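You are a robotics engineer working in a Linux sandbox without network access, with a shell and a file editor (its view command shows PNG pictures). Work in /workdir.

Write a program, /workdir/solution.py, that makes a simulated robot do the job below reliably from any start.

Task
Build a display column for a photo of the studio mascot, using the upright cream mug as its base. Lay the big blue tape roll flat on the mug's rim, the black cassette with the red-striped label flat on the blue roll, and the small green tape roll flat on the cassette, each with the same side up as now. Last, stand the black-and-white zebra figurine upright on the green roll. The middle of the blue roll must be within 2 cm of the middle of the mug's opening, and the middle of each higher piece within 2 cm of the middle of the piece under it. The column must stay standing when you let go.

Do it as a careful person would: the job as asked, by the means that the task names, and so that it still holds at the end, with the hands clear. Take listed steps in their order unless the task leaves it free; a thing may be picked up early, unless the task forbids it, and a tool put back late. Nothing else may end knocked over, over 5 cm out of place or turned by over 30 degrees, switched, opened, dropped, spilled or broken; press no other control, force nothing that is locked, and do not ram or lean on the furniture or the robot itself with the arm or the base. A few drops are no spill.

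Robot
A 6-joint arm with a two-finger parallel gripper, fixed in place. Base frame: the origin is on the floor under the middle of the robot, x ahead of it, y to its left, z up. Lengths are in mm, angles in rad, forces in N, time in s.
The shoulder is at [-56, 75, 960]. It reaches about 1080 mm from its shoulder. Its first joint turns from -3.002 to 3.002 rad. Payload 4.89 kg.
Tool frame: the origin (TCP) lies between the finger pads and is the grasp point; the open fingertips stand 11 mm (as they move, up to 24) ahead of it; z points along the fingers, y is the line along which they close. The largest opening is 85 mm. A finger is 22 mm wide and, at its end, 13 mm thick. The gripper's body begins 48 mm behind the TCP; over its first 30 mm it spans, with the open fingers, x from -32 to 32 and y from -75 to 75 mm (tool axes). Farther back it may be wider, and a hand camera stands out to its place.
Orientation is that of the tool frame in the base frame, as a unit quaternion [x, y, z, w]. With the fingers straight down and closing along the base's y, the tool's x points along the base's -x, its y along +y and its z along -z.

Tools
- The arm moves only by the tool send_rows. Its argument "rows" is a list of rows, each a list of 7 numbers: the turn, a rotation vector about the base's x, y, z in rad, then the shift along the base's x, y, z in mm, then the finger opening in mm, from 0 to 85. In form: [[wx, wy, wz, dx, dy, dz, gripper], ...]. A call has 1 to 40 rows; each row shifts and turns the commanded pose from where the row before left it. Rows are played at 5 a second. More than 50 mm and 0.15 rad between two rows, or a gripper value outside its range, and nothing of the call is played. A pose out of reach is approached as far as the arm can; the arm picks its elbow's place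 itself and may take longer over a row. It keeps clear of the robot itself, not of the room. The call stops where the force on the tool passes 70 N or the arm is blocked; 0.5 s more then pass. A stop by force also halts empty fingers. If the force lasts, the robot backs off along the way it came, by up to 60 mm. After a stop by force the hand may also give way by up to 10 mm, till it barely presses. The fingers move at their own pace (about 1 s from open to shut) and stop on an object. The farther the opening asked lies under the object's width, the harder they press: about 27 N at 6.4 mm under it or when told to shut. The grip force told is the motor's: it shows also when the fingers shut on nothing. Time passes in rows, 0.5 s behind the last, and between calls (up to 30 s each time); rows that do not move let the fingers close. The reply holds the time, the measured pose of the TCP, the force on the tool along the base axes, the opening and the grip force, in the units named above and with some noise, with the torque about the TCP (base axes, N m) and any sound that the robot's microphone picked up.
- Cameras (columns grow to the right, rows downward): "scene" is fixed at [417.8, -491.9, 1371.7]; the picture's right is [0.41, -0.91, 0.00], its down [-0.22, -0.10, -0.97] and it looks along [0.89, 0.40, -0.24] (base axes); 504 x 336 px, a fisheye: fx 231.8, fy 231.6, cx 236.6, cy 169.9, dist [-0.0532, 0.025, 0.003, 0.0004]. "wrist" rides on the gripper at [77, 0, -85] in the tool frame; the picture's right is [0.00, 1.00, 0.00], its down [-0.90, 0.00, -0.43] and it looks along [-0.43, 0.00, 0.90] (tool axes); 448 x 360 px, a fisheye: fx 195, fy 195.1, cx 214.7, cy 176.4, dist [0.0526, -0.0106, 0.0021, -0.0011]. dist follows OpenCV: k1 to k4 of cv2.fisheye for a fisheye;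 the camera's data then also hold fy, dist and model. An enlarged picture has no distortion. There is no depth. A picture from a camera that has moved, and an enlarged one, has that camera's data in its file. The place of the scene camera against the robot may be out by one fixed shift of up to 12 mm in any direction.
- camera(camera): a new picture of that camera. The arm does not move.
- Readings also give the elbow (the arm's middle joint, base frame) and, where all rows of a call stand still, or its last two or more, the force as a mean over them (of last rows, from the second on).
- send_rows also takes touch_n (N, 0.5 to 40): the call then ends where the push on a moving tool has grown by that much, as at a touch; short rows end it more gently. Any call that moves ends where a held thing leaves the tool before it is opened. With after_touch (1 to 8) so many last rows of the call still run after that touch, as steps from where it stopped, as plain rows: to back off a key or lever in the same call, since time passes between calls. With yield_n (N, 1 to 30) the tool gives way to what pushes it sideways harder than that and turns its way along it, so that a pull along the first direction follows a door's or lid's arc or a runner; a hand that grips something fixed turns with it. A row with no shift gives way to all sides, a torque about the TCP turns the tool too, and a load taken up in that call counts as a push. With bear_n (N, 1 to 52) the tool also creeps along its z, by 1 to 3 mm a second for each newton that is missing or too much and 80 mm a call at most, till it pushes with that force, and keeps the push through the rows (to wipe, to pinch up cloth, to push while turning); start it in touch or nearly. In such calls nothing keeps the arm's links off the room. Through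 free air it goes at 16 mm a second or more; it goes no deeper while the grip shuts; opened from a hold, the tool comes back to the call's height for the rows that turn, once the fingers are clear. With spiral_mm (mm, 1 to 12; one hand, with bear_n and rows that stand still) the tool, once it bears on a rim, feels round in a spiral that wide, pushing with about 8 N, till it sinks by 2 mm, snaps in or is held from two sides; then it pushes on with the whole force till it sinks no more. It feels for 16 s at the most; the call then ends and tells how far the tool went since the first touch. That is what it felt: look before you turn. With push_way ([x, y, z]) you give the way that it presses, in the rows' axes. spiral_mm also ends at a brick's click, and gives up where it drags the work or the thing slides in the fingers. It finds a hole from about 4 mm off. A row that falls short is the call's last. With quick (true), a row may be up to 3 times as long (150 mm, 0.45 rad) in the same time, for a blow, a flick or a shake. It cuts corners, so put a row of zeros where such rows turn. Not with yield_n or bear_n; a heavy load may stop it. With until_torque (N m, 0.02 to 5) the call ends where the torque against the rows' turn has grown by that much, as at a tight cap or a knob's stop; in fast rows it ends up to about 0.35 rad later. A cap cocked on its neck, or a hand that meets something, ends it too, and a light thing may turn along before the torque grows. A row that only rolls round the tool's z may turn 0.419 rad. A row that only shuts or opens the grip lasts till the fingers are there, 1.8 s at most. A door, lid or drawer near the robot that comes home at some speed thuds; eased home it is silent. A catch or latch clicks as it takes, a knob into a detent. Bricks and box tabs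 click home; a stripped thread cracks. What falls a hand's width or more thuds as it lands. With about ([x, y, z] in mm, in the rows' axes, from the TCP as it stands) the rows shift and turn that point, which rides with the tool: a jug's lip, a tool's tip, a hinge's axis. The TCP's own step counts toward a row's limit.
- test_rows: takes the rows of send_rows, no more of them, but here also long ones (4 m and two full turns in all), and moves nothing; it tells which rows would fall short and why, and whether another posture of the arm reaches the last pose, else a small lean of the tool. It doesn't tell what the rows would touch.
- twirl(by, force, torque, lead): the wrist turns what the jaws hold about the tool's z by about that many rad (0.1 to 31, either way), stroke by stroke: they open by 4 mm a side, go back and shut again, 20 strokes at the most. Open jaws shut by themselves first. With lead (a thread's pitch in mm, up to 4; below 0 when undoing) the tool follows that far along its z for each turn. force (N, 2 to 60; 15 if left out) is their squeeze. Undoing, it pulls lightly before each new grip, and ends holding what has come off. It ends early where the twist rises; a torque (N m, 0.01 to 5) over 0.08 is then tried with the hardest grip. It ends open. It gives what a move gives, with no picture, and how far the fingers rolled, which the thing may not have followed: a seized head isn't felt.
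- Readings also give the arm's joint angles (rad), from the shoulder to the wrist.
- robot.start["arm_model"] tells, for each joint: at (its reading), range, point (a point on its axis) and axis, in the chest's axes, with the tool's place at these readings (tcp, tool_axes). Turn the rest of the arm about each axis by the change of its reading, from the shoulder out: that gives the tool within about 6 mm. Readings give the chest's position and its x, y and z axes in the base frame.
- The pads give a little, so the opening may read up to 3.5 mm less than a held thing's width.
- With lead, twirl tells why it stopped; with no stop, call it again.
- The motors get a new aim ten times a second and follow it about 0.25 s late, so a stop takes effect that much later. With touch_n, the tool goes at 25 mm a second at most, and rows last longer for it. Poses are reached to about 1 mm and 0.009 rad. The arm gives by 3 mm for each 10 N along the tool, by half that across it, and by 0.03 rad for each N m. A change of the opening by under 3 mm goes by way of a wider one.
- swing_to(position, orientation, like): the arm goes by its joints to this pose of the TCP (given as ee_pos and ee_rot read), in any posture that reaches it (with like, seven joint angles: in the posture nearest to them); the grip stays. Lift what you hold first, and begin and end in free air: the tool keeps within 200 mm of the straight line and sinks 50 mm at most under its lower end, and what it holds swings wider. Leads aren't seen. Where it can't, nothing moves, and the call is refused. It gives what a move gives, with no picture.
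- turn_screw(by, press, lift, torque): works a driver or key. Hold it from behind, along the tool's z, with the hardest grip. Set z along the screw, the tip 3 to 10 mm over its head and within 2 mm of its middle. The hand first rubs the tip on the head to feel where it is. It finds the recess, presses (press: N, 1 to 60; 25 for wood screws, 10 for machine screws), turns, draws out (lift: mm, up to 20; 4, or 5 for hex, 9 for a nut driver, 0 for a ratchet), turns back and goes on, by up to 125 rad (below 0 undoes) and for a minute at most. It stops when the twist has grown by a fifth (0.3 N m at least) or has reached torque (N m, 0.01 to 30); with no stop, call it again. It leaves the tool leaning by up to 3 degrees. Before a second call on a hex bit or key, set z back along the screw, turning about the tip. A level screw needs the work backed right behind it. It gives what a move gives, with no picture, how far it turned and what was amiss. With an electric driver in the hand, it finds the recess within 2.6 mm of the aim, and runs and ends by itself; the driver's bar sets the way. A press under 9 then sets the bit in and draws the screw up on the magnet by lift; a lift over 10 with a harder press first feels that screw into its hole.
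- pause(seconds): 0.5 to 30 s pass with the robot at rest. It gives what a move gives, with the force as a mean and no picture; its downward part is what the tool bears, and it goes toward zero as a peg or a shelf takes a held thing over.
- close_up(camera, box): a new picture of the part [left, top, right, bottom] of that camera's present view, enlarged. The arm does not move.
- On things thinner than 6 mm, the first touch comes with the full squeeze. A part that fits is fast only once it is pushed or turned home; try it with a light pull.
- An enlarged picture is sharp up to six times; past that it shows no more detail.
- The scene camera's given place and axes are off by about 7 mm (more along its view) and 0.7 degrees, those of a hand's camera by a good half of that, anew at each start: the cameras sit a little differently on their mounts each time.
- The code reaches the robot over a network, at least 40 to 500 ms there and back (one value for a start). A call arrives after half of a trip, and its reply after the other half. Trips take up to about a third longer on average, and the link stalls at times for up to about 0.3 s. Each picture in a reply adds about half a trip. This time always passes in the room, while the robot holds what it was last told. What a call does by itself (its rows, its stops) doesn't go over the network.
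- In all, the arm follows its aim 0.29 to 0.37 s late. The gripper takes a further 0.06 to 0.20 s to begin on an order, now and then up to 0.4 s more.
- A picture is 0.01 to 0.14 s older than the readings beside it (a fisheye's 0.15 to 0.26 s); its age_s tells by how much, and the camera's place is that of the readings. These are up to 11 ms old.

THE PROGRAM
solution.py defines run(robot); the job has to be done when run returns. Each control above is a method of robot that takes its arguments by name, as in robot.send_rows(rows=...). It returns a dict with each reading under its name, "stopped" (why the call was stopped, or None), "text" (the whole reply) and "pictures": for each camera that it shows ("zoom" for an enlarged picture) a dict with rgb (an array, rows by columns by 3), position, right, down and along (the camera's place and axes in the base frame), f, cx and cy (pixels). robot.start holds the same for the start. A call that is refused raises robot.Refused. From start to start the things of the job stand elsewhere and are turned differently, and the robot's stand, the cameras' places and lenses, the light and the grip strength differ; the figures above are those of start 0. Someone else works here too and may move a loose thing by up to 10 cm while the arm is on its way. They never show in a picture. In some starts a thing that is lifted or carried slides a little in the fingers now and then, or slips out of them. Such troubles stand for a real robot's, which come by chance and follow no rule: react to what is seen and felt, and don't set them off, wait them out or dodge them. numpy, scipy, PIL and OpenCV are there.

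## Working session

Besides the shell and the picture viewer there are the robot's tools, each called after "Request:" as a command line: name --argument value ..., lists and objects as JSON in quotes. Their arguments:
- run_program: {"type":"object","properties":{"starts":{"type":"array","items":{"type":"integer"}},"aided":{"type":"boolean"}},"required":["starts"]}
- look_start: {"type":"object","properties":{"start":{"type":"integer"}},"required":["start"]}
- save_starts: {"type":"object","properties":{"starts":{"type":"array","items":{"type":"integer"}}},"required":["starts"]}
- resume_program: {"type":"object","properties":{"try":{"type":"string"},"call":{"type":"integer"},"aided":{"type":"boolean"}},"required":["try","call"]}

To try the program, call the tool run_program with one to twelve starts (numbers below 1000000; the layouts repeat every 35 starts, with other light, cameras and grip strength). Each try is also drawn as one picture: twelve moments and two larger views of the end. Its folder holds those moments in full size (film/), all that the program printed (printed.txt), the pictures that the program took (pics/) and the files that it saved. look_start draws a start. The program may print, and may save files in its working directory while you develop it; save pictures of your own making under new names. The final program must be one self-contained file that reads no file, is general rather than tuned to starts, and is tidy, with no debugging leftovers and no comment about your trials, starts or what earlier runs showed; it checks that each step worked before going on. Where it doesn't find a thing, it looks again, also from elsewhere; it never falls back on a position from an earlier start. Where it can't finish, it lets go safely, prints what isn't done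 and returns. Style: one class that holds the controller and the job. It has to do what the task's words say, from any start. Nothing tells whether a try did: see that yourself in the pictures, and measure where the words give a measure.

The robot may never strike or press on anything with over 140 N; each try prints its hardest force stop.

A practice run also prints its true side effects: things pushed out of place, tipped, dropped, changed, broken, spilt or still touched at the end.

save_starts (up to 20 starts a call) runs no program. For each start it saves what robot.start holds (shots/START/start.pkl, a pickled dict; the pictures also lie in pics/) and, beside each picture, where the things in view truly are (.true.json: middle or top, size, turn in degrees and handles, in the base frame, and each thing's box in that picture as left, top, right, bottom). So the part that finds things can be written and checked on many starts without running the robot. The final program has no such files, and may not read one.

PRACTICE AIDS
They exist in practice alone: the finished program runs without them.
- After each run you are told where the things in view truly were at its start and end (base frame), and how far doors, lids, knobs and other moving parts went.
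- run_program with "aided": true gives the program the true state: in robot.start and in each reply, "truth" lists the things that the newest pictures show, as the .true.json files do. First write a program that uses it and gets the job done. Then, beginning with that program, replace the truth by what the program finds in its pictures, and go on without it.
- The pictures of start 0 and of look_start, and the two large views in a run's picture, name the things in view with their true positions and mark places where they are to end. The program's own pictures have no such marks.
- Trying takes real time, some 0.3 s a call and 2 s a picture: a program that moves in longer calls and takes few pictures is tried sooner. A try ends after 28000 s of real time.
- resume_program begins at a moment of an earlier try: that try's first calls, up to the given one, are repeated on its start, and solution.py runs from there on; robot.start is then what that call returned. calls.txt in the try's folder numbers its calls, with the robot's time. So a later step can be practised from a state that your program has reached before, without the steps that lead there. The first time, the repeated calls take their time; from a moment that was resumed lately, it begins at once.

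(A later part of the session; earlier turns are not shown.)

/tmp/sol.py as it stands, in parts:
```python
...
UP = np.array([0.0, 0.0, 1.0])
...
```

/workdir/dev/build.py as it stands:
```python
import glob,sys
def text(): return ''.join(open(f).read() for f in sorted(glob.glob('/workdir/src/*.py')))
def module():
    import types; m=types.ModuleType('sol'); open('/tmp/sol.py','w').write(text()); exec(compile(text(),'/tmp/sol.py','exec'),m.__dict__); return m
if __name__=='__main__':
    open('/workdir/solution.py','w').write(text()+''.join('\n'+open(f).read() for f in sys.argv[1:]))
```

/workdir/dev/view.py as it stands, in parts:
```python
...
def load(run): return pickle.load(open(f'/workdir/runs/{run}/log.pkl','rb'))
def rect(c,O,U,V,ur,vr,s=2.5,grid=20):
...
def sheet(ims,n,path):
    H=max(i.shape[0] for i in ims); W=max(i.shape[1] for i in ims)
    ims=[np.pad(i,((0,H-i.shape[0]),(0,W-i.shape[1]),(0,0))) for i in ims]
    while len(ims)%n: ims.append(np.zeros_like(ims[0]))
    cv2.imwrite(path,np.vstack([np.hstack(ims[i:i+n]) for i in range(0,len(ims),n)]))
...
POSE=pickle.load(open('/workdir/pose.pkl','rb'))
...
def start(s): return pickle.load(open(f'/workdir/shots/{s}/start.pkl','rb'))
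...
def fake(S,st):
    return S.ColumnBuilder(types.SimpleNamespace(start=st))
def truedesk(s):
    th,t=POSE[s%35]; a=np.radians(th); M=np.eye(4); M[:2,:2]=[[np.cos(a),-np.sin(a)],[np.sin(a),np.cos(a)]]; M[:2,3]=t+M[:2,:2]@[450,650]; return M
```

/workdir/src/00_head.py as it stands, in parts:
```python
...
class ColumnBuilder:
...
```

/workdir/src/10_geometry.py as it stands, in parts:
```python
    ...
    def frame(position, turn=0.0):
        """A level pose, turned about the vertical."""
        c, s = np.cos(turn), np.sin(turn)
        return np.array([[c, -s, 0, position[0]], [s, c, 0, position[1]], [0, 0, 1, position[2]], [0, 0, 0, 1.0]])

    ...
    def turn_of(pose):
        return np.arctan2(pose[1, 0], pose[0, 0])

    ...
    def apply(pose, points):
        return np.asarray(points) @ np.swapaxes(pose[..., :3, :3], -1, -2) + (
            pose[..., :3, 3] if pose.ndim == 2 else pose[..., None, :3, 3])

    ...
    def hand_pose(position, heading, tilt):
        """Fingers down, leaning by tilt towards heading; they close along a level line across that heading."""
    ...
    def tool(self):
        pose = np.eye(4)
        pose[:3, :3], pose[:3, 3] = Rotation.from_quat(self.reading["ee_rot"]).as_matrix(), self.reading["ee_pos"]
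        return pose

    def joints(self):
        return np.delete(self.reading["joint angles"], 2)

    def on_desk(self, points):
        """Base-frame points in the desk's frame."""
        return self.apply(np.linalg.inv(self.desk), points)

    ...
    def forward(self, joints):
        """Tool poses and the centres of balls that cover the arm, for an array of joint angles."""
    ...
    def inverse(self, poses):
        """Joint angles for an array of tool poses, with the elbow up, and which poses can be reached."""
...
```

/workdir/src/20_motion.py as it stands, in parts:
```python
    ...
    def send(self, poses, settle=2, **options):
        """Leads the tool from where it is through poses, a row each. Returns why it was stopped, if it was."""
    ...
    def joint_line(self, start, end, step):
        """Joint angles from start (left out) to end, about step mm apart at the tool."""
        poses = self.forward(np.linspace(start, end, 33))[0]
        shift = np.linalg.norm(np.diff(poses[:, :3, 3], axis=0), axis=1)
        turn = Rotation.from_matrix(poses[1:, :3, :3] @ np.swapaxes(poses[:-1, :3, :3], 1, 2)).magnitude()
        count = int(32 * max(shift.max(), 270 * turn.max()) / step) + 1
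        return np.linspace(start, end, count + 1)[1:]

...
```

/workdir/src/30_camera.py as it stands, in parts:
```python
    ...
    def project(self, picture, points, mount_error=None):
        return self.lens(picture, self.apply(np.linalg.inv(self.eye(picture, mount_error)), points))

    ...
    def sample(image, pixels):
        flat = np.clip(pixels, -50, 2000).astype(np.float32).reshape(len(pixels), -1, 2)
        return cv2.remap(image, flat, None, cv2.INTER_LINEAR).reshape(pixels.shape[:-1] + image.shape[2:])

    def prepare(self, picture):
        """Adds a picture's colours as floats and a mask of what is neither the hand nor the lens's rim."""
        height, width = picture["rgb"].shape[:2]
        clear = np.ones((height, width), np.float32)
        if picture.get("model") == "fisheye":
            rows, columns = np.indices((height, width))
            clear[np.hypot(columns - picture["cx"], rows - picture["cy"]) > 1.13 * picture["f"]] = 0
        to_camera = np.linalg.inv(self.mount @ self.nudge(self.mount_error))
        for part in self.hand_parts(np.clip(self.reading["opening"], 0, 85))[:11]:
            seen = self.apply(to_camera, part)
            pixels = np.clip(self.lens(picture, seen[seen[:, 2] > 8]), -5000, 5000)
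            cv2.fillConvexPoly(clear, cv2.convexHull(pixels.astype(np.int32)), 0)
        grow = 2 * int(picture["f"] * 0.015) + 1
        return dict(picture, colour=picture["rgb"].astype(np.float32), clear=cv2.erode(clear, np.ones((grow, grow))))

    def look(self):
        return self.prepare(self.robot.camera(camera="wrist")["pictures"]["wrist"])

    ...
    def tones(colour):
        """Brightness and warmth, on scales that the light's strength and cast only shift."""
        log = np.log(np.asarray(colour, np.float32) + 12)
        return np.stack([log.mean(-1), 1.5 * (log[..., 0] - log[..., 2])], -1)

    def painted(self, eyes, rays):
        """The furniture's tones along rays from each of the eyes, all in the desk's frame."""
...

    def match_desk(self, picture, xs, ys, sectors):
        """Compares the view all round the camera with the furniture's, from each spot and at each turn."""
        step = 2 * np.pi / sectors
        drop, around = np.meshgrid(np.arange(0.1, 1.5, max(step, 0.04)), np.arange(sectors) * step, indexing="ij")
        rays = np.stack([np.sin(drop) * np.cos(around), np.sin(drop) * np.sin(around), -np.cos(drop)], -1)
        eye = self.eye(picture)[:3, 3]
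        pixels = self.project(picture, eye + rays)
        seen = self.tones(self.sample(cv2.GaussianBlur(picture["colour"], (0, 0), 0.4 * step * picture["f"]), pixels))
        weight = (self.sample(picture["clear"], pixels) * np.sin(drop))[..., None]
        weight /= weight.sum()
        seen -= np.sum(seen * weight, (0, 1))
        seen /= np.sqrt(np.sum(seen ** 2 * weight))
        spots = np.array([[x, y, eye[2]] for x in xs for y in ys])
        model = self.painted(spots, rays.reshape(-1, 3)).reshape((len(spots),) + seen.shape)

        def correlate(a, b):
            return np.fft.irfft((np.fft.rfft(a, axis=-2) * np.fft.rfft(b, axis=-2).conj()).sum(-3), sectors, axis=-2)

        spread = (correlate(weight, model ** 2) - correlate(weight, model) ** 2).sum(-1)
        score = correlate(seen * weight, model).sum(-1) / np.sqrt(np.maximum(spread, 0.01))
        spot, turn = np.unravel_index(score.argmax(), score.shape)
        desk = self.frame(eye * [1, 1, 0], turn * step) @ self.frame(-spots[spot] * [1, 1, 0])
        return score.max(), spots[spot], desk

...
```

View /tmp/w.png

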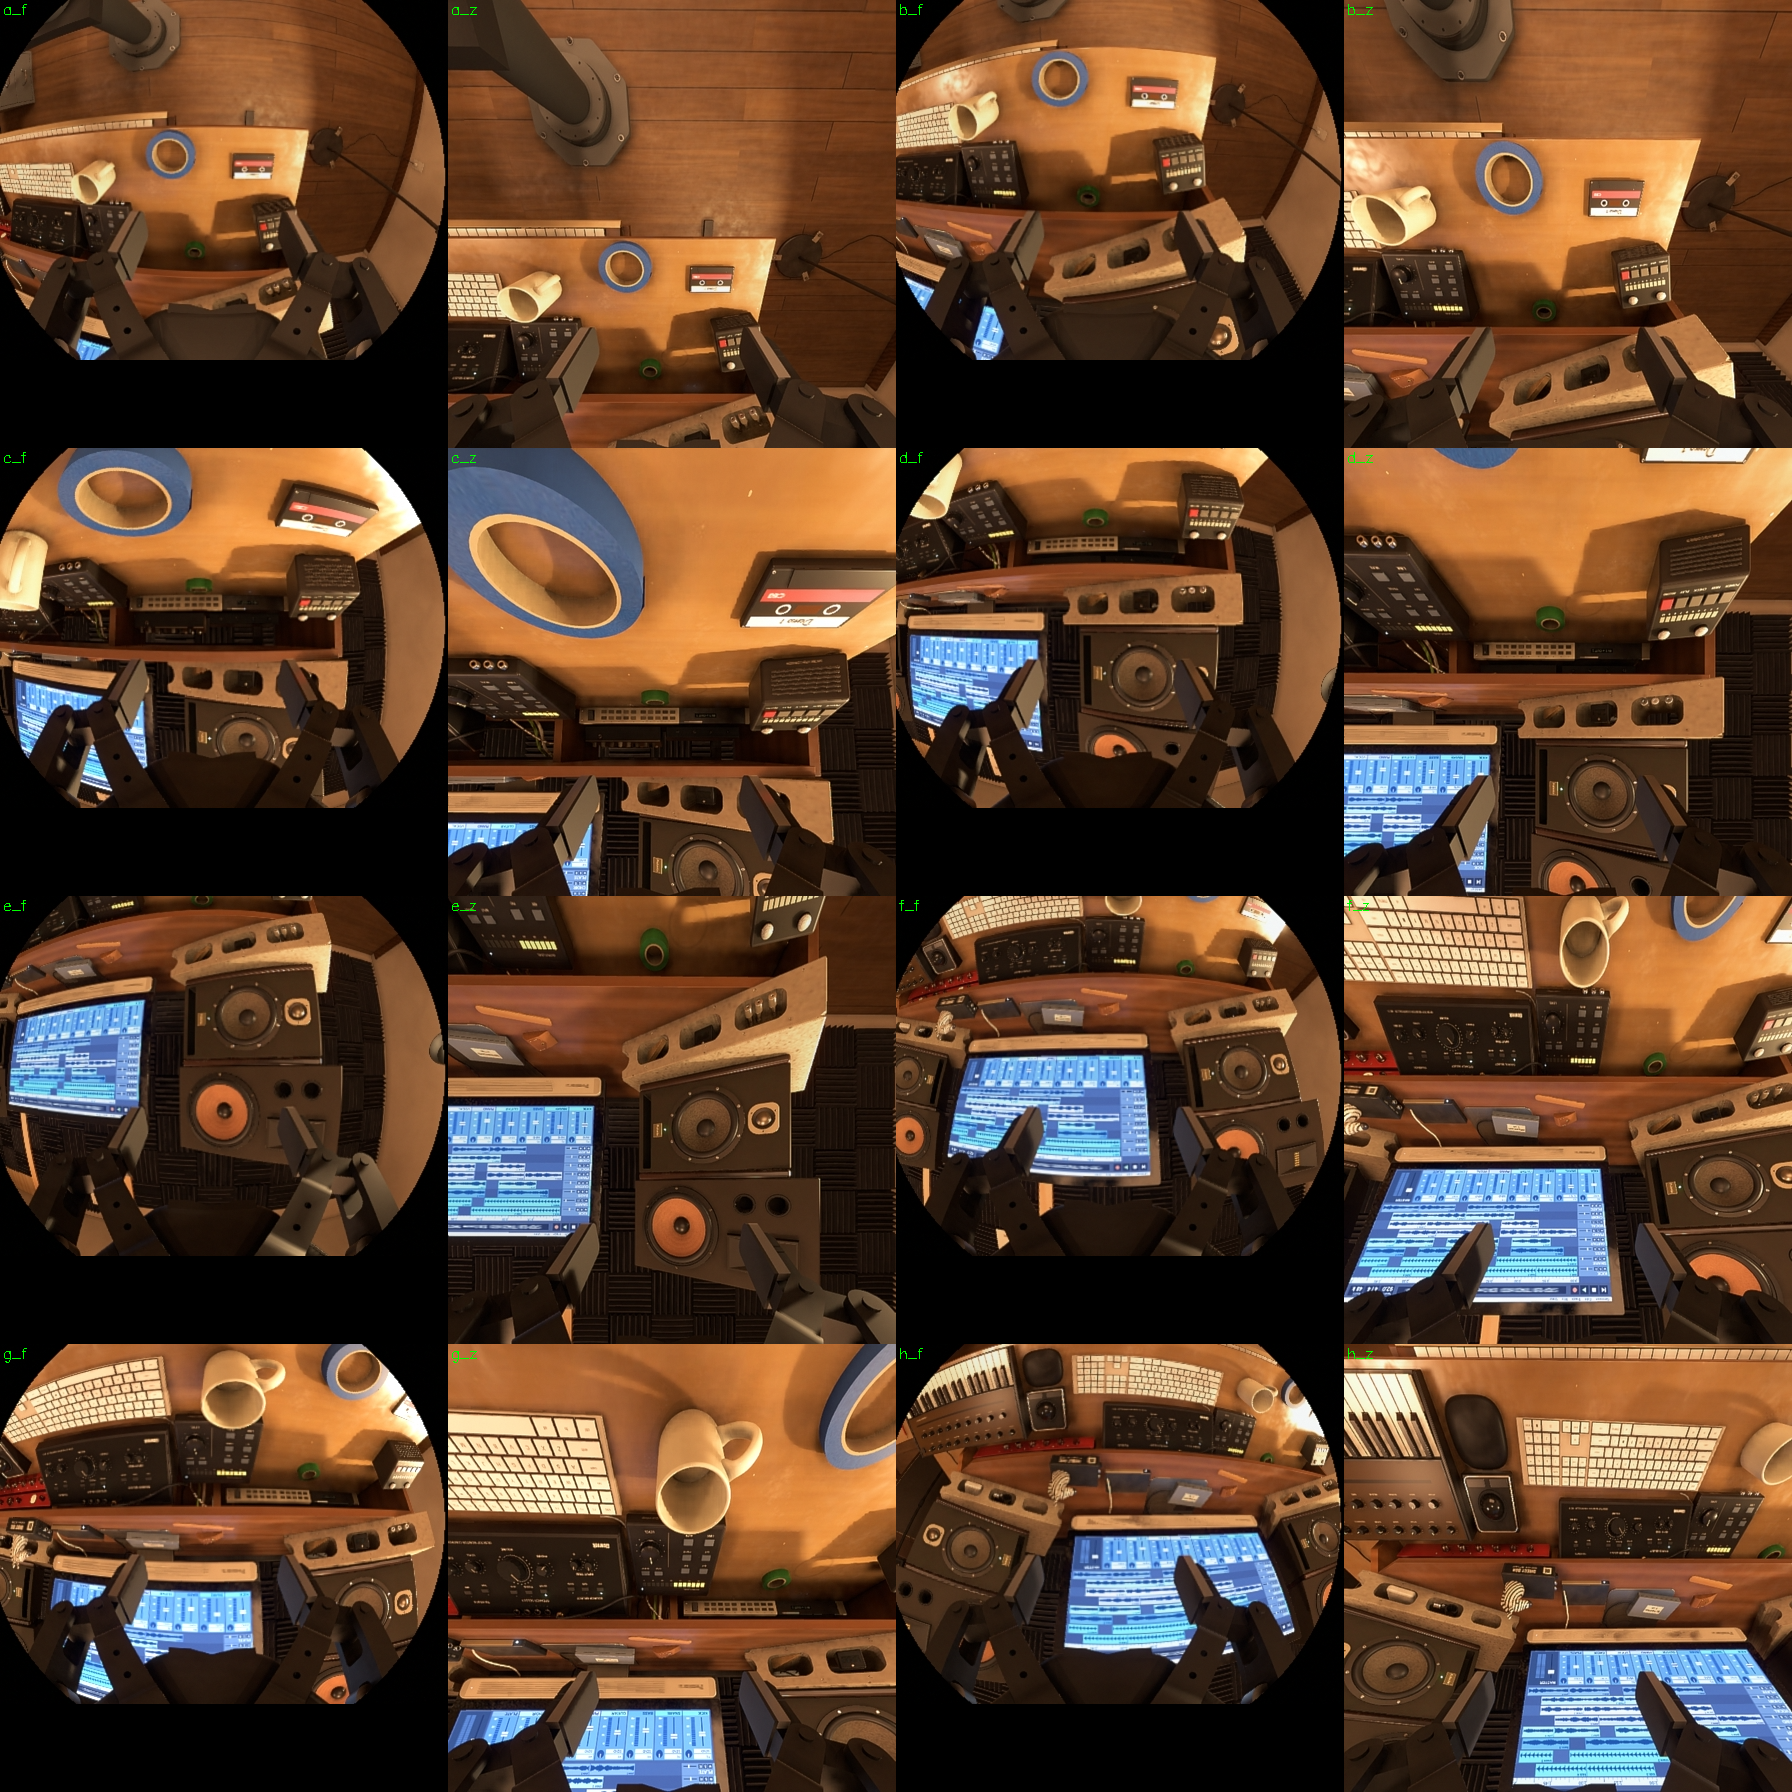

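View /tmp/s.png

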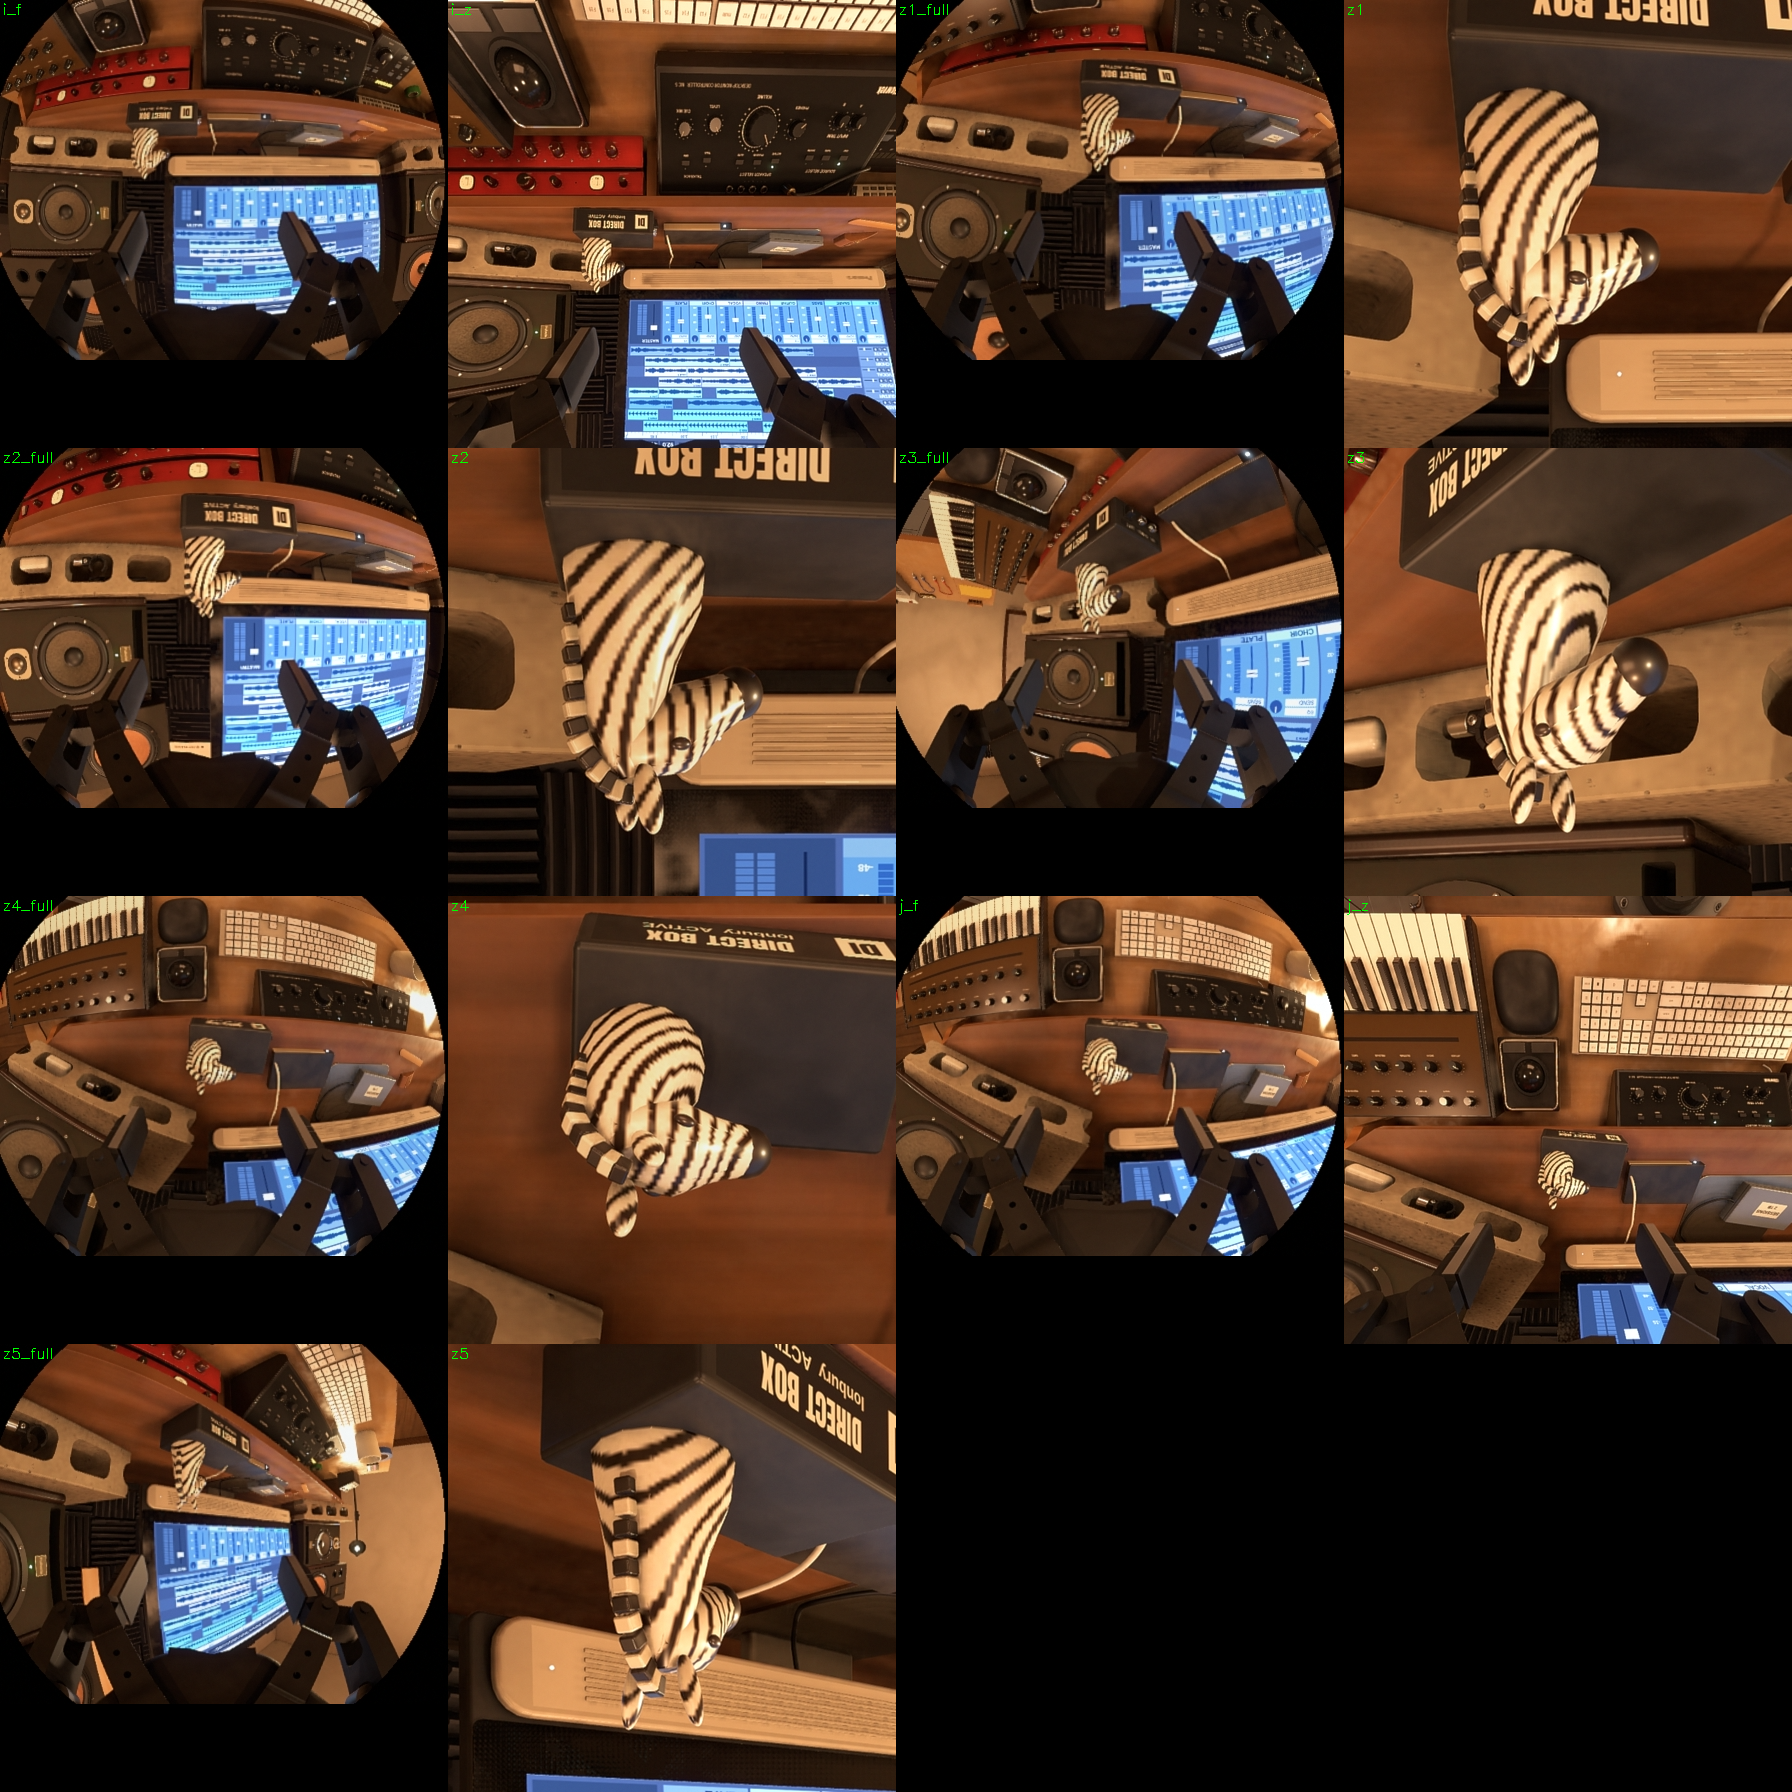

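```bash
cd /workdir && python3 - <<'E'
import re
s=open('src/30_camera.py').read()
i=s.index("    def match_desk")
s=s[:i]+'''    def match_desk(self, picture, turns, spots):
        """How well a picture's view all round agrees with the furniture's, for each turn of the desk (evenly
        spread) and each spot (a grid, in the desk's frame) at which the robot may stand."""
        step, cell = turns[1] - turns[0], spots[1, 0, 0] - spots[0, 0, 0]
        sectors = round(2 * np.pi / step)
        drop, around = np.meshgrid(np.arange(0.1, 1.5, max(step, 0.04)), np.arange(sectors) * step, indexing="ij")
        rays = np.stack([np.sin(drop) * np.cos(around), np.sin(drop) * np.sin(around), -np.cos(drop)], -1)
        eye = self.eye(picture)[:3, 3]
        pixels = self.project(picture, eye + rays)
        seen = self.tones(self.sample(cv2.GaussianBlur(picture["colour"], (0, 0), 0.4 * step * picture["f"]), pixels))
        weight = self.sample(picture["clear"], pixels) * np.sin(drop)
        _, balls, radii = self.forward(picture["joints"])
        stand = [(height * UP, 100 if 0 < height < 800 else 190) for height in range(0, 901, 75)]
        for centre, radius in [*zip(balls[:20], radii), *stand]:
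            weight[np.linalg.norm(np.cross(rays, centre - eye), axis=-1) < radius] = 0
        weight = weight[..., None] / weight.sum()
        seen -= np.sum(seen * weight, (0, 1))
        seen /= np.sqrt(np.sum(seen ** 2 * weight))

        def correlate(a, b):
            return np.fft.irfft((np.fft.rfft(a, axis=-2) * np.fft.rfft(b, axis=-2).conj()).sum(-3), sectors, axis=-2)

        eyes = spots + np.array([(eye - self.base) @ self.frame(UP, turn)[:3, :2] for turn in turns])[:, None, None]
        cells, which = np.unique(np.round(eyes / cell).reshape(-1, 2), axis=0, return_inverse=True)
        model = self.painted(np.insert(cells * cell, 2, eye[2], axis=1), rays.reshape(-1, 3))
        model = model.reshape((len(cells),) + seen.shape)
        spread = (correlate(weight, model ** 2) - correlate(weight, model) ** 2).sum(-1)
        score = correlate(seen * weight, model).sum(-1) / np.sqrt(np.maximum(spread, 0.01))
        return score[which.reshape(eyes.shape[:3]), np.round(turns / step).astype(int)[:, None, None] % sectors]

    def sight_desk(self, pictures):
        """The desk's rough pose, and how well the pictures bear it out."""
        turns, xs, ys = np.radians(np.arange(-140, 141, 4)), np.arange(-800, -150, 40), np.arange(-1200, 400, 40)
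        for _ in range(2):
            spots = np.stack(np.meshgrid(xs, ys, indexing="ij"), -1)
            score = np.mean([self.match_desk(picture, turns, spots) for picture in pictures], 0)
            k, i, j = np.unravel_index(score.argmax(), score.shape)
            turn, around = turns[k], np.arange(-60, 61, 10)
            turns, xs, ys = turn + np.radians(np.arange(-6, 7)), xs[i] + around, ys[j] + around
        return score.max(), self.frame(self.base * [1, 1, 0], turn) @ self.frame([*-spots[i, j], 0])

    def find_desk(self):
        """Draws the hand back and looks round, until two sightings of the desk agree."""
        pictures = [self.prepare(self.robot.start["pictures"]["wrist"])]
        towards = self.tool()[:3, 3] - self.base
        for aside in (0, 0, 0.6, -0.6, 1.2, -1.2):
            heading = np.clip(np.arctan2(towards[1], towards[0]) + aside, -1.8, 1.8)
            lookout = self.base + [390 * np.cos(heading), 390 * np.sin(heading), 340]
            goal = self.inverse(self.hand_pose(lookout, heading, 0.3))[0]
            self.send(self.forward(self.joint_line(self.joints(), goal, 36))[0], settle=3)
            pictures.append(self.look())
            before = self.desk
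            score, self.desk = self.sight_desk(pictures[-2:])
            if before is not None and score > 0.45 and np.abs(self.on_desk(before[:3, 3])).max() < 60:
                return
            towards = self.apply(self.desk, [150, -450, 0]) - self.base
        raise RuntimeError("the desk was not found")
'''
s=s.replace('''        return dict(picture, colour=picture["rgb"].astype(np.float32), clear=cv2.erode(clear, np.ones((grow, grow))))''','''        return dict(picture, colour=picture["rgb"].astype(np.float32), joints=self.joints(),
                    clear=cv2.erode(clear, np.ones((grow, grow))))''')
open('src/30_camera.py','w').write(s)
E
cat > dev/x_desk.py <<'E'
import pickle,time
def run(robot):
    b=ColumnBuilder(robot); out=[]
    sd=b.sight_desk
    def sight(p):
        t=time.time(); r=sd(p); I=np.linalg.inv(r[1]); print('sight',round(r[0],2),np.round(I[:2,3]+[450,650]),round(np.degrees(b.turn_of(r[1]))),round(time.time()-t,1),b.reading.get('stopped')); out.append(p); return r
    b.sight_desk=sight
    b.find_desk()
    pickle.dump((robot.start,out),open('log.pkl','wb'))
E
cd dev && cat > a.py <<'E'
from view import *
import build,time
S=build.module()
for s in (0,1,6,9,12,25,29,32,3):
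    st=start(s); b=fake(S,st); t=time.time(); sc,D=b.sight_desk([b.prepare(st['pictures']['wrist'])])
    rb=np.linalg.inv(D)[:2,3]+[450,650]
    if s in POSE:
        X=np.linalg.inv(truedesk(s))@D; e=b.apply(X,[200,-350,0])-[200,-350,0]
        print(s,round(sc,2),np.round(e[:2]),round(np.degrees(b.turn_of(X)),1),round(time.time()-t,1))
    else: print(s,round(sc,2),'robot',rb,np.degrees(b.turn_of(D)))
E
python3 a.py; python3 build.py x_desk.py
```

```text
0 0.4 [203. 486.] -9.0 8.1
1 0.39 robot [ 10.01088353 658.85287084] -0.9999999999999998
6 0.51 [ 19. 189.] -2.0 10.7
9 0.32 [102. 163.] -5.0 7.7
12 0.4 robot [-103.13492378 -109.81790913] -87.0
25 0.49 [-73. 619.] 10.0 10.1
29 0.42 [-1260.   748.] -138.0 6.8
32 0.39 [17. 20.] -1.0 6.0
3 0.59 [4. 3.] 1.0 5.1
```

Request:
run_program --starts '[0,1,6,9,12,25,29,22]' --aided true

```text
start 0: the program ran to its end; ended at 64 s after 10 calls; force stops 0; side effects: none; picture: runs/008_start0/film.png
truly, at the start (base frame, mm): masking tape middle [512.0, 324.0, 812.0], turned 163.0 degrees; mug middle [552.0, 143.0, 847.0], turned 124.0 degrees; cassette middle [544.0, 517.0, 804.0], turned -90.0 degrees; insulating tape middle [820.0, 365.0, 809.0], turned 70.0 degrees; zebra figurine middle [783.0, -415.0, 1056.0], turned -112.0 degrees
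truly, at the end (base frame, mm): masking tape middle [512.0, 324.0, 812.0], turned 163.0 degrees; mug middle [552.0, 143.0, 847.0], turned 124.0 degrees; cassette middle [544.0, 517.0, 804.0], turned -90.0 degrees; insulating tape middle [820.0, 365.0, 809.0], turned 70.0 degrees; zebra figurine middle [783.0, -415.0, 1056.0], turned -112.0 degrees
sight 0.36 [-30. -21.] -1 30.8 None
sight 0.37 [-30.  22.] 2 48.8 None
sight 0.38 [-20. -96.] -6 20.4 None
sight 0.49 [-20. -11.] -1 9.5 None
sight 0.55 [-10.   0.] 0 8.8 None

start 1: the program ran to its end; ended at 19 s after 4 calls; force stops 0; side effects: none; picture: runs/008_start1/film.png
truly, at the start (base frame, mm): masking tape middle [502.0, -306.0, 812.0], turned -83.0 degrees; mug middle [459.0, -498.0, 847.0], turned 73.0 degrees; cassette middle [451.0, -137.0, 804.0], turned -90.0 degrees; insulating tape middle [742.0, -245.0, 809.0], turned 17.0 degrees
truly, at the end (base frame, mm): masking tape middle [502.0, -306.0, 812.0], turned -83.0 degrees; mug middle [459.0, -498.0, 847.0], turned 73.0 degrees; cassette middle [451.0, -137.0, 804.0], turned -90.0 degrees; insulating tape middle [742.0, -245.0, 809.0], turned 17.0 degrees; zebra figurine middle [733.0, -1065.0, 1056.0], turned -112.0 degrees
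sight 0.38 [ 40. 670.] 0 29.5 None
sight 0.53 [ 50. 650.] 0 46.4 None

start 6: the program ran to its end; ended at 24 s after 4 calls; force stops 0; side effects: none; picture: runs/008_start6/film.png
truly, at the start (base frame, mm): masking tape middle [343.0, -644.0, 812.0], turned 124.0 degrees; mug middle [153.0, -735.0, 847.0], turned 31.0 degrees; cassette middle [419.0, -470.0, 804.0], turned -135.0 degrees; insulating tape middle [544.0, -655.0, 809.0], turned 136.0 degrees; zebra figurine middle [-93.0, -1272.0, 1056.0], turned -157.0 degrees; interface link button middle [245.0, -780.0, 836.0], slid to -0.0 (shut 0.0, open 2.0); interface mute button middle [219.0, -805.0, 836.0], slid to -0.0 (shut 0.0, open 2.0); interface cut button middle [266.0, -802.0, 842.0], slid to -0.0 (shut 0.0, open 2.0); piano c 2 key middle [173.0, -594.0, 730.0], turned to -0.0 degrees (shut 0.0, open 3.0); piano d 2 key middle [156.0, -612.0, 731.0], turned to -0.0 degrees (shut 0.0, open 3.0); interface phase button middle [240.0, -827.0, 842.0], slid to -0.0 (shut 0.0, open 2.0); piano e 2 key middle [138.0, -628.0, 730.0], turned to -0.0 degrees (shut 0.0, open 3.0); piano f 2 key middle [122.0, -643.0, 730.0], turned to -0.0 degrees (shut 0.0, open 3.0); interface 48v button middle [287.0, -824.0, 848.0], slid to -0.0 (shut 0.0, open 2.0); piano g 2 key middle [106.0, -661.0, 730.0], turned to -0.0 degrees (shut 0.0, open 3.0); interface level dial middle [182.0, -862.0, 846.0], turned to 130.0 degrees (shut 0.0, open 270.0)
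truly, at the end (base frame, mm): masking tape middle [343.0, -644.0, 812.0], turned 124.0 degrees; mug middle [153.0, -735.0, 847.0], turned 31.0 degrees; cassette middle [419.0, -470.0, 804.0], turned -135.0 degrees; insulating tape middle [544.0, -655.0, 809.0], turned 136.0 degrees; zebra figurine middle [-93.0, -1272.0, 1056.0], turned -157.0 degrees
truly, parts that move: interface link button slides from 0 (shut) to 2 (open) mm: -0 at the start, -0 to -0 on the way, -0 at the end; interface mute button slides from 0 (shut) to 2 (open) mm: -0 at the start, -0 to -0 on the way, -0 at the end; interface cut button slides from 0 (shut) to 2 (open) mm: -0 at the start, -0 to -0 on the way, -0 at the end; piano c 2 key turns from 0 (shut) to 3 (open) degrees: -0 at the start, -0 to -0 on the way, -0 at the end; piano d 2 key turns from 0 (shut) to 3 (open) degrees: -0 at the start, -0 to -0 on the way, -0 at the end; interface phase button slides from 0 (shut) to 2 (open) mm: -0 at the start, -0 to -0 on the way, -0 at the end; piano e 2 key turns from 0 (shut) to 3 (open) degrees: -0 at the start, -0 to -0 on the way, -0 at the end; piano f 2 key turns from 0 (shut) to 3 (open) degrees: -0 at the start, -0 to -0 on the way, -0 at the end
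sight 0.53 [-52. 547.] -45 63.0 None
sight 0.59 [-52. 547.] -45 22.8 None

start 9: the program ran to its end; ended at 51 s after 8 calls; force stops 0; side effects: none; picture: runs/008_start9/film.png
truly, at the start (base frame, mm): masking tape middle [640.0, 410.0, 812.0], turned -90.0 degrees; mug middle [642.0, 245.0, 847.0], turned -9.0 degrees; cassette middle [595.0, 534.0, 804.0], turned -90.0 degrees; insulating tape middle [882.0, 467.0, 809.0], turned 106.0 degrees; zebra figurine middle [883.0, -315.0, 1056.0], turned -112.0 degrees
truly, at the end (base frame, mm): masking tape middle [640.0, 410.0, 812.0], turned -90.0 degrees; mug middle [642.0, 245.0, 847.0], turned -9.0 degrees; cassette middle [595.0, 534.0, 804.0], turned -90.0 degrees; insulating tape middle [882.0, 467.0, 809.0], turned 106.0 degrees; zebra figurine middle [883.0, -315.0, 1056.0], turned -112.0 degrees
sight 0.39 [-120. -275.] -5 42.8 None
sight 0.59 [-120. -216.] -6 22.9 None
sight 0.65 [-110.  -79.] 1 18.7 None
sight 0.61 [-100. -100.] 0 8.5 None

start 12: the program ran to its end; ended at 19 s after 4 calls; force stops 0; side effects: none; picture: runs/008_start12/film.png
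truly, at the start (base frame, mm): masking tape middle [553.0, -699.0, 812.0], turned 125.0 degrees; mug middle [361.0, -597.0, 847.0], turned 124.0 degrees; cassette middle [665.0, -563.0, 804.0], turned 180.0 degrees; insulating tape middle [557.0, -851.0, 809.0], turned -21.0 degrees
truly, at the end (base frame, mm): masking tape middle [553.0, -699.0, 812.0], turned 125.0 degrees; mug middle [361.0, -597.0, 847.0], turned 124.0 degrees; cassette middle [665.0, -563.0, 804.0], turned 180.0 degrees; insulating tape middle [557.0, -851.0, 809.0], turned -21.0 degrees; zebra figurine middle [-216.0, -833.0, 1056.0], turned 158.0 degrees
sight 0.44 [-103. -140.] -87 27.1 None
sight 0.61 [ -68. -230.] -92 47.2 None

start 25: the program ran to its end; ended at 24 s after 4 calls; force stops 0; side effects: none; picture: runs/008_start25/film.png
truly, at the start (base frame, mm): masking tape middle [192.0, -626.0, 812.0], turned 69.0 degrees; mug middle [9.0, -627.0, 847.0], turned 10.0 degrees; cassette middle [389.0, -631.0, 804.0], turned 180.0 degrees; insulating tape middle [320.0, -911.0, 809.0], turned -172.0 degrees; zebra figurine middle [-515.0, -884.0, 1056.0], turned 158.0 degrees; interface link button middle [71.0, -775.0, 836.0], slid to -0.0 (shut 0.0, open 2.0); piano c 2 key middle [152.0, -592.0, 730.0], turned to -0.0 degrees (shut 0.0, open 3.0); interface cut button middle [71.0, -806.0, 842.0], slid to -0.0 (shut 0.0, open 2.0); interface mute button middle [36.0, -775.0, 836.0], slid to -0.0 (shut 0.0, open 2.0); piano d 2 key middle [128.0, -593.0, 731.0], turned to -0.0 degrees (shut 0.0, open 3.0); piano e 2 key middle [104.0, -592.0, 730.0], turned to -0.0 degrees (shut 0.0, open 3.0); interface phase button middle [35.0, -805.0, 842.0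], slid to -0.0 (shut 0.0, open 2.0); interface 48v button middle [70.0, -836.0, 848.0], slid to -0.0 (shut 0.0, open 2.0); interface pad button middle [34.0, -835.0, 848.0], slid to -0.0 (shut 0.0, open 2.0); pocket tuner middle [376.0, -911.0, 1013.0], turned -149.0 degrees; interface level dial middle [-31.0, -788.0, 846.0], turned to 130.0 degrees (shut 0.0, open 270.0)
truly, at the end (base frame, mm): masking tape middle [192.0, -626.0, 812.0], turned 69.0 degrees; mug middle [9.0, -627.0, 847.0], turned 10.0 degrees; cassette middle [389.0, -631.0, 804.0], turned 180.0 degrees; insulating tape middle [320.0, -911.0, 809.0], turned -172.0 degrees; zebra figurine middle [-515.0, -884.0, 1056.0], turned 158.0 degrees
truly, parts that move: interface link button slides from 0 (shut) to 2 (open) mm: -0 at the start, -0 to -0 on the way, -0 at the end; piano c 2 key turns from 0 (shut) to 3 (open) degrees: -0 at the start, -0 to -0 on the way, -0 at the end; interface cut button slides from 0 (shut) to 2 (open) mm: -0 at the start, -0 to -0 on the way, -0 at the end; interface mute button slides from 0 (shut) to 2 (open) mm: -0 at the start, -0 to -0 on the way, -0 at the end; piano d 2 key turns from 0 (shut) to 3 (open) degrees: -0 at the start, -0 to -0 on the way, -0 at the end; piano e 2 key turns from 0 (shut) to 3 (open) degrees: -0 at the start, -0 to -0 on the way, -0 at the end; interface phase button slides from 0 (shut) to 2 (open) mm: -0 at the start, -0 to -0 on the way, -0 at the end; interface 48v button slides from 0 (shut) to 2 (open) mm: -0 at the start, -0 to -0 on the way, -0 at the end
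sight 0.48 [-102.  110.] -88 60.8 None
sight 0.57 [-110.   60.] -90 23.5 None

start 29: the program ran to its end; ended at 19 s after 4 calls; force stops 0; side effects: none; picture: runs/008_start29/film.png
truly, at the start (base frame, mm): masking tape middle [355.0, -457.0, 812.0], turned 78.0 degrees; mug middle [371.0, -638.0, 847.0], turned -111.0 degrees; cassette middle [483.0, -412.0, 804.0], turned -90.0 degrees; insulating tape middle [636.0, -392.0, 809.0], turned 70.0 degrees; zebra figurine middle [633.0, -1165.0, 1056.0], turned -112.0 degrees; jack adapter middle [605.0, -187.0, 1000.0], turned -65.0 degrees; recorder power button middle [506.0, -136.0, 875.0], slid to -0.0 (shut 0.0, open 2.0); recorder new button middle [510.0, -154.0, 875.0], slid to -0.0 (shut 0.0, open 2.0); recorder check button middle [514.0, -172.0, 875.0], slid to -0.0 (shut 0.0, open 2.0); recorder play button middle [518.0, -190.0, 875.0], slid to -0.0 (shut 0.0, open 2.0); pocket tuner middle [661.0, -274.0, 1013.0], turned -59.0 degrees; recorder record button middle [521.0, -208.0, 875.0], slid to -0.0 (shut 0.0, open 2.0); concrete block middle [743.0, -231.0, 1018.0], turned -62.0 degrees; portable recorder middle [538.0, -167.0, 848.0], turned -78.0 degrees; active speaker middle [788.0, -230.0, 1184.0], turned -68.0 degrees; passive speaker middle [753.0, -221.0, 1411.0], turned -64.0 degrees
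truly, at the end (base frame, mm): masking tape middle [355.0, -457.0, 812.0], turned 78.0 degrees; mug middle [371.0, -638.0, 847.0], turned -111.0 degrees; cassette middle [483.0, -412.0, 804.0], turned -90.0 degrees; insulating tape middle [636.0, -392.0, 809.0], turned 70.0 degrees; zebra figurine middle [633.0, -1165.0, 1056.0], turned -112.0 degrees
truly, parts that move: recorder power button slides from 0 (shut) to 2 (open) mm: -0 at the start, -0 to -0 on the way, -0 at the end; recorder new button slides from 0 (shut) to 2 (open) mm: -0 at the start, -0 to -0 on the way, -0 at the end; recorder check button slides from 0 (shut) to 2 (open) mm: -0 at the start, -0 to -0 on the way, -0 at the end; recorder play button slides from 0 (shut) to 2 (open) mm: -0 at the start, -0 to -0 on the way, -0 at the end; recorder record button slides from 0 (shut) to 2 (open) mm: -0 at the start, -0 to -0 on the way, -0 at the end
sight 0.43 [150. 750.] 0 26.5 None
sight 0.59 [160. 751.] 1 44.5 None

start 22: the program ran to its end; ended at 18 s after 4 calls; force stops 0; side effects: none; picture: runs/008_start22/film.png
truly, at the start (base frame, mm): masking tape middle [287.0, -496.0, 812.0], turned 44.0 degrees; mug middle [101.0, -752.0, 847.0], turned -175.0 degrees; cassette middle [287.0, -703.0, 804.0], turned -135.0 degrees; insulating tape middle [423.0, -806.0, 809.0], turned -16.0 degrees; recorder record button middle [434.0, -587.0, 875.0], slid to -0.0 (shut 0.0, open 2.0); recorder play button middle [444.0, -571.0, 875.0], slid to -0.0 (shut 0.0, open 2.0)
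truly, at the end (base frame, mm): masking tape middle [287.0, -496.0, 812.0], turned 44.0 degrees; mug middle [101.0, -752.0, 847.0], turned -175.0 degrees; cassette middle [287.0, -703.0, 804.0], turned -135.0 degrees; insulating tape middle [423.0, -806.0, 809.0], turned -16.0 degrees; zebra figurine middle [-164.0, -1343.0, 1056.0], turned -157.0 degrees
truly, parts that move: recorder record button slides from 0 (shut) to 2 (open) mm: -0 at the start, -0 to -0 on the way, -0 at the end; recorder play button slides from 0 (shut) to 2 (open) mm: -0 at the start, -0 to -0 on the way, -0 at the end
sight 0.42 [-72. 627.] -46 48.0 None
sight 0.46 [-52. 638.] -45 17.0 None
```

```bash
cd /workdir && python3 - <<'E'
import pickle,numpy as np
P=pickle.load(open('pose.pkl','rb'))
def R(a): a=np.radians(a); return np.array([[np.cos(a),-np.sin(a)],[np.sin(a),np.cos(a)]])
P[1]=(0.0,np.array([733.,-1065])-[783,-415]); P[12]=(-90.0,np.array([-216.,-833])-R(-90)@[783,-415])
pickle.dump(P,open('pose.pkl','wb')); print(P[1],P[12])
E
cd dev && cat > b.py <<'E'
from view import *
ims=[]
L=dict(load('006_start0'))
def pic(t): return list(L[t]['pictures'].values())[0]
a=rect(pic('b_z'),(450,650,800),(0,-1,0),(-1,0,0),(-40,800),(-400,60),s=1.1,grid=50)
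b=rect(pic('h_z'),(450,650,815),(0,-1,0),(-1,0,0),(500,1340),(-400,60),s=1.1,grid=50)
st,out=pickle.load(open('/workdir/runs/008_start0/log.pkl','rb'))
ims=[a,b]
for s in (0,9,12,22):
    st,out=pickle.load(open(f'/workdir/runs/008_start{s}/log.pkl','rb'))
    ims.append(np.hstack([out[0][1]['rgb'][...,::-1],out[1][1]['rgb'][...,::-1]]))
sheet(ims,2,'/tmp/w.png')
E
python3 b.py
```

```text
(0.0, array([ -50., -650.])) (-90.0, array([199., -50.]))
```

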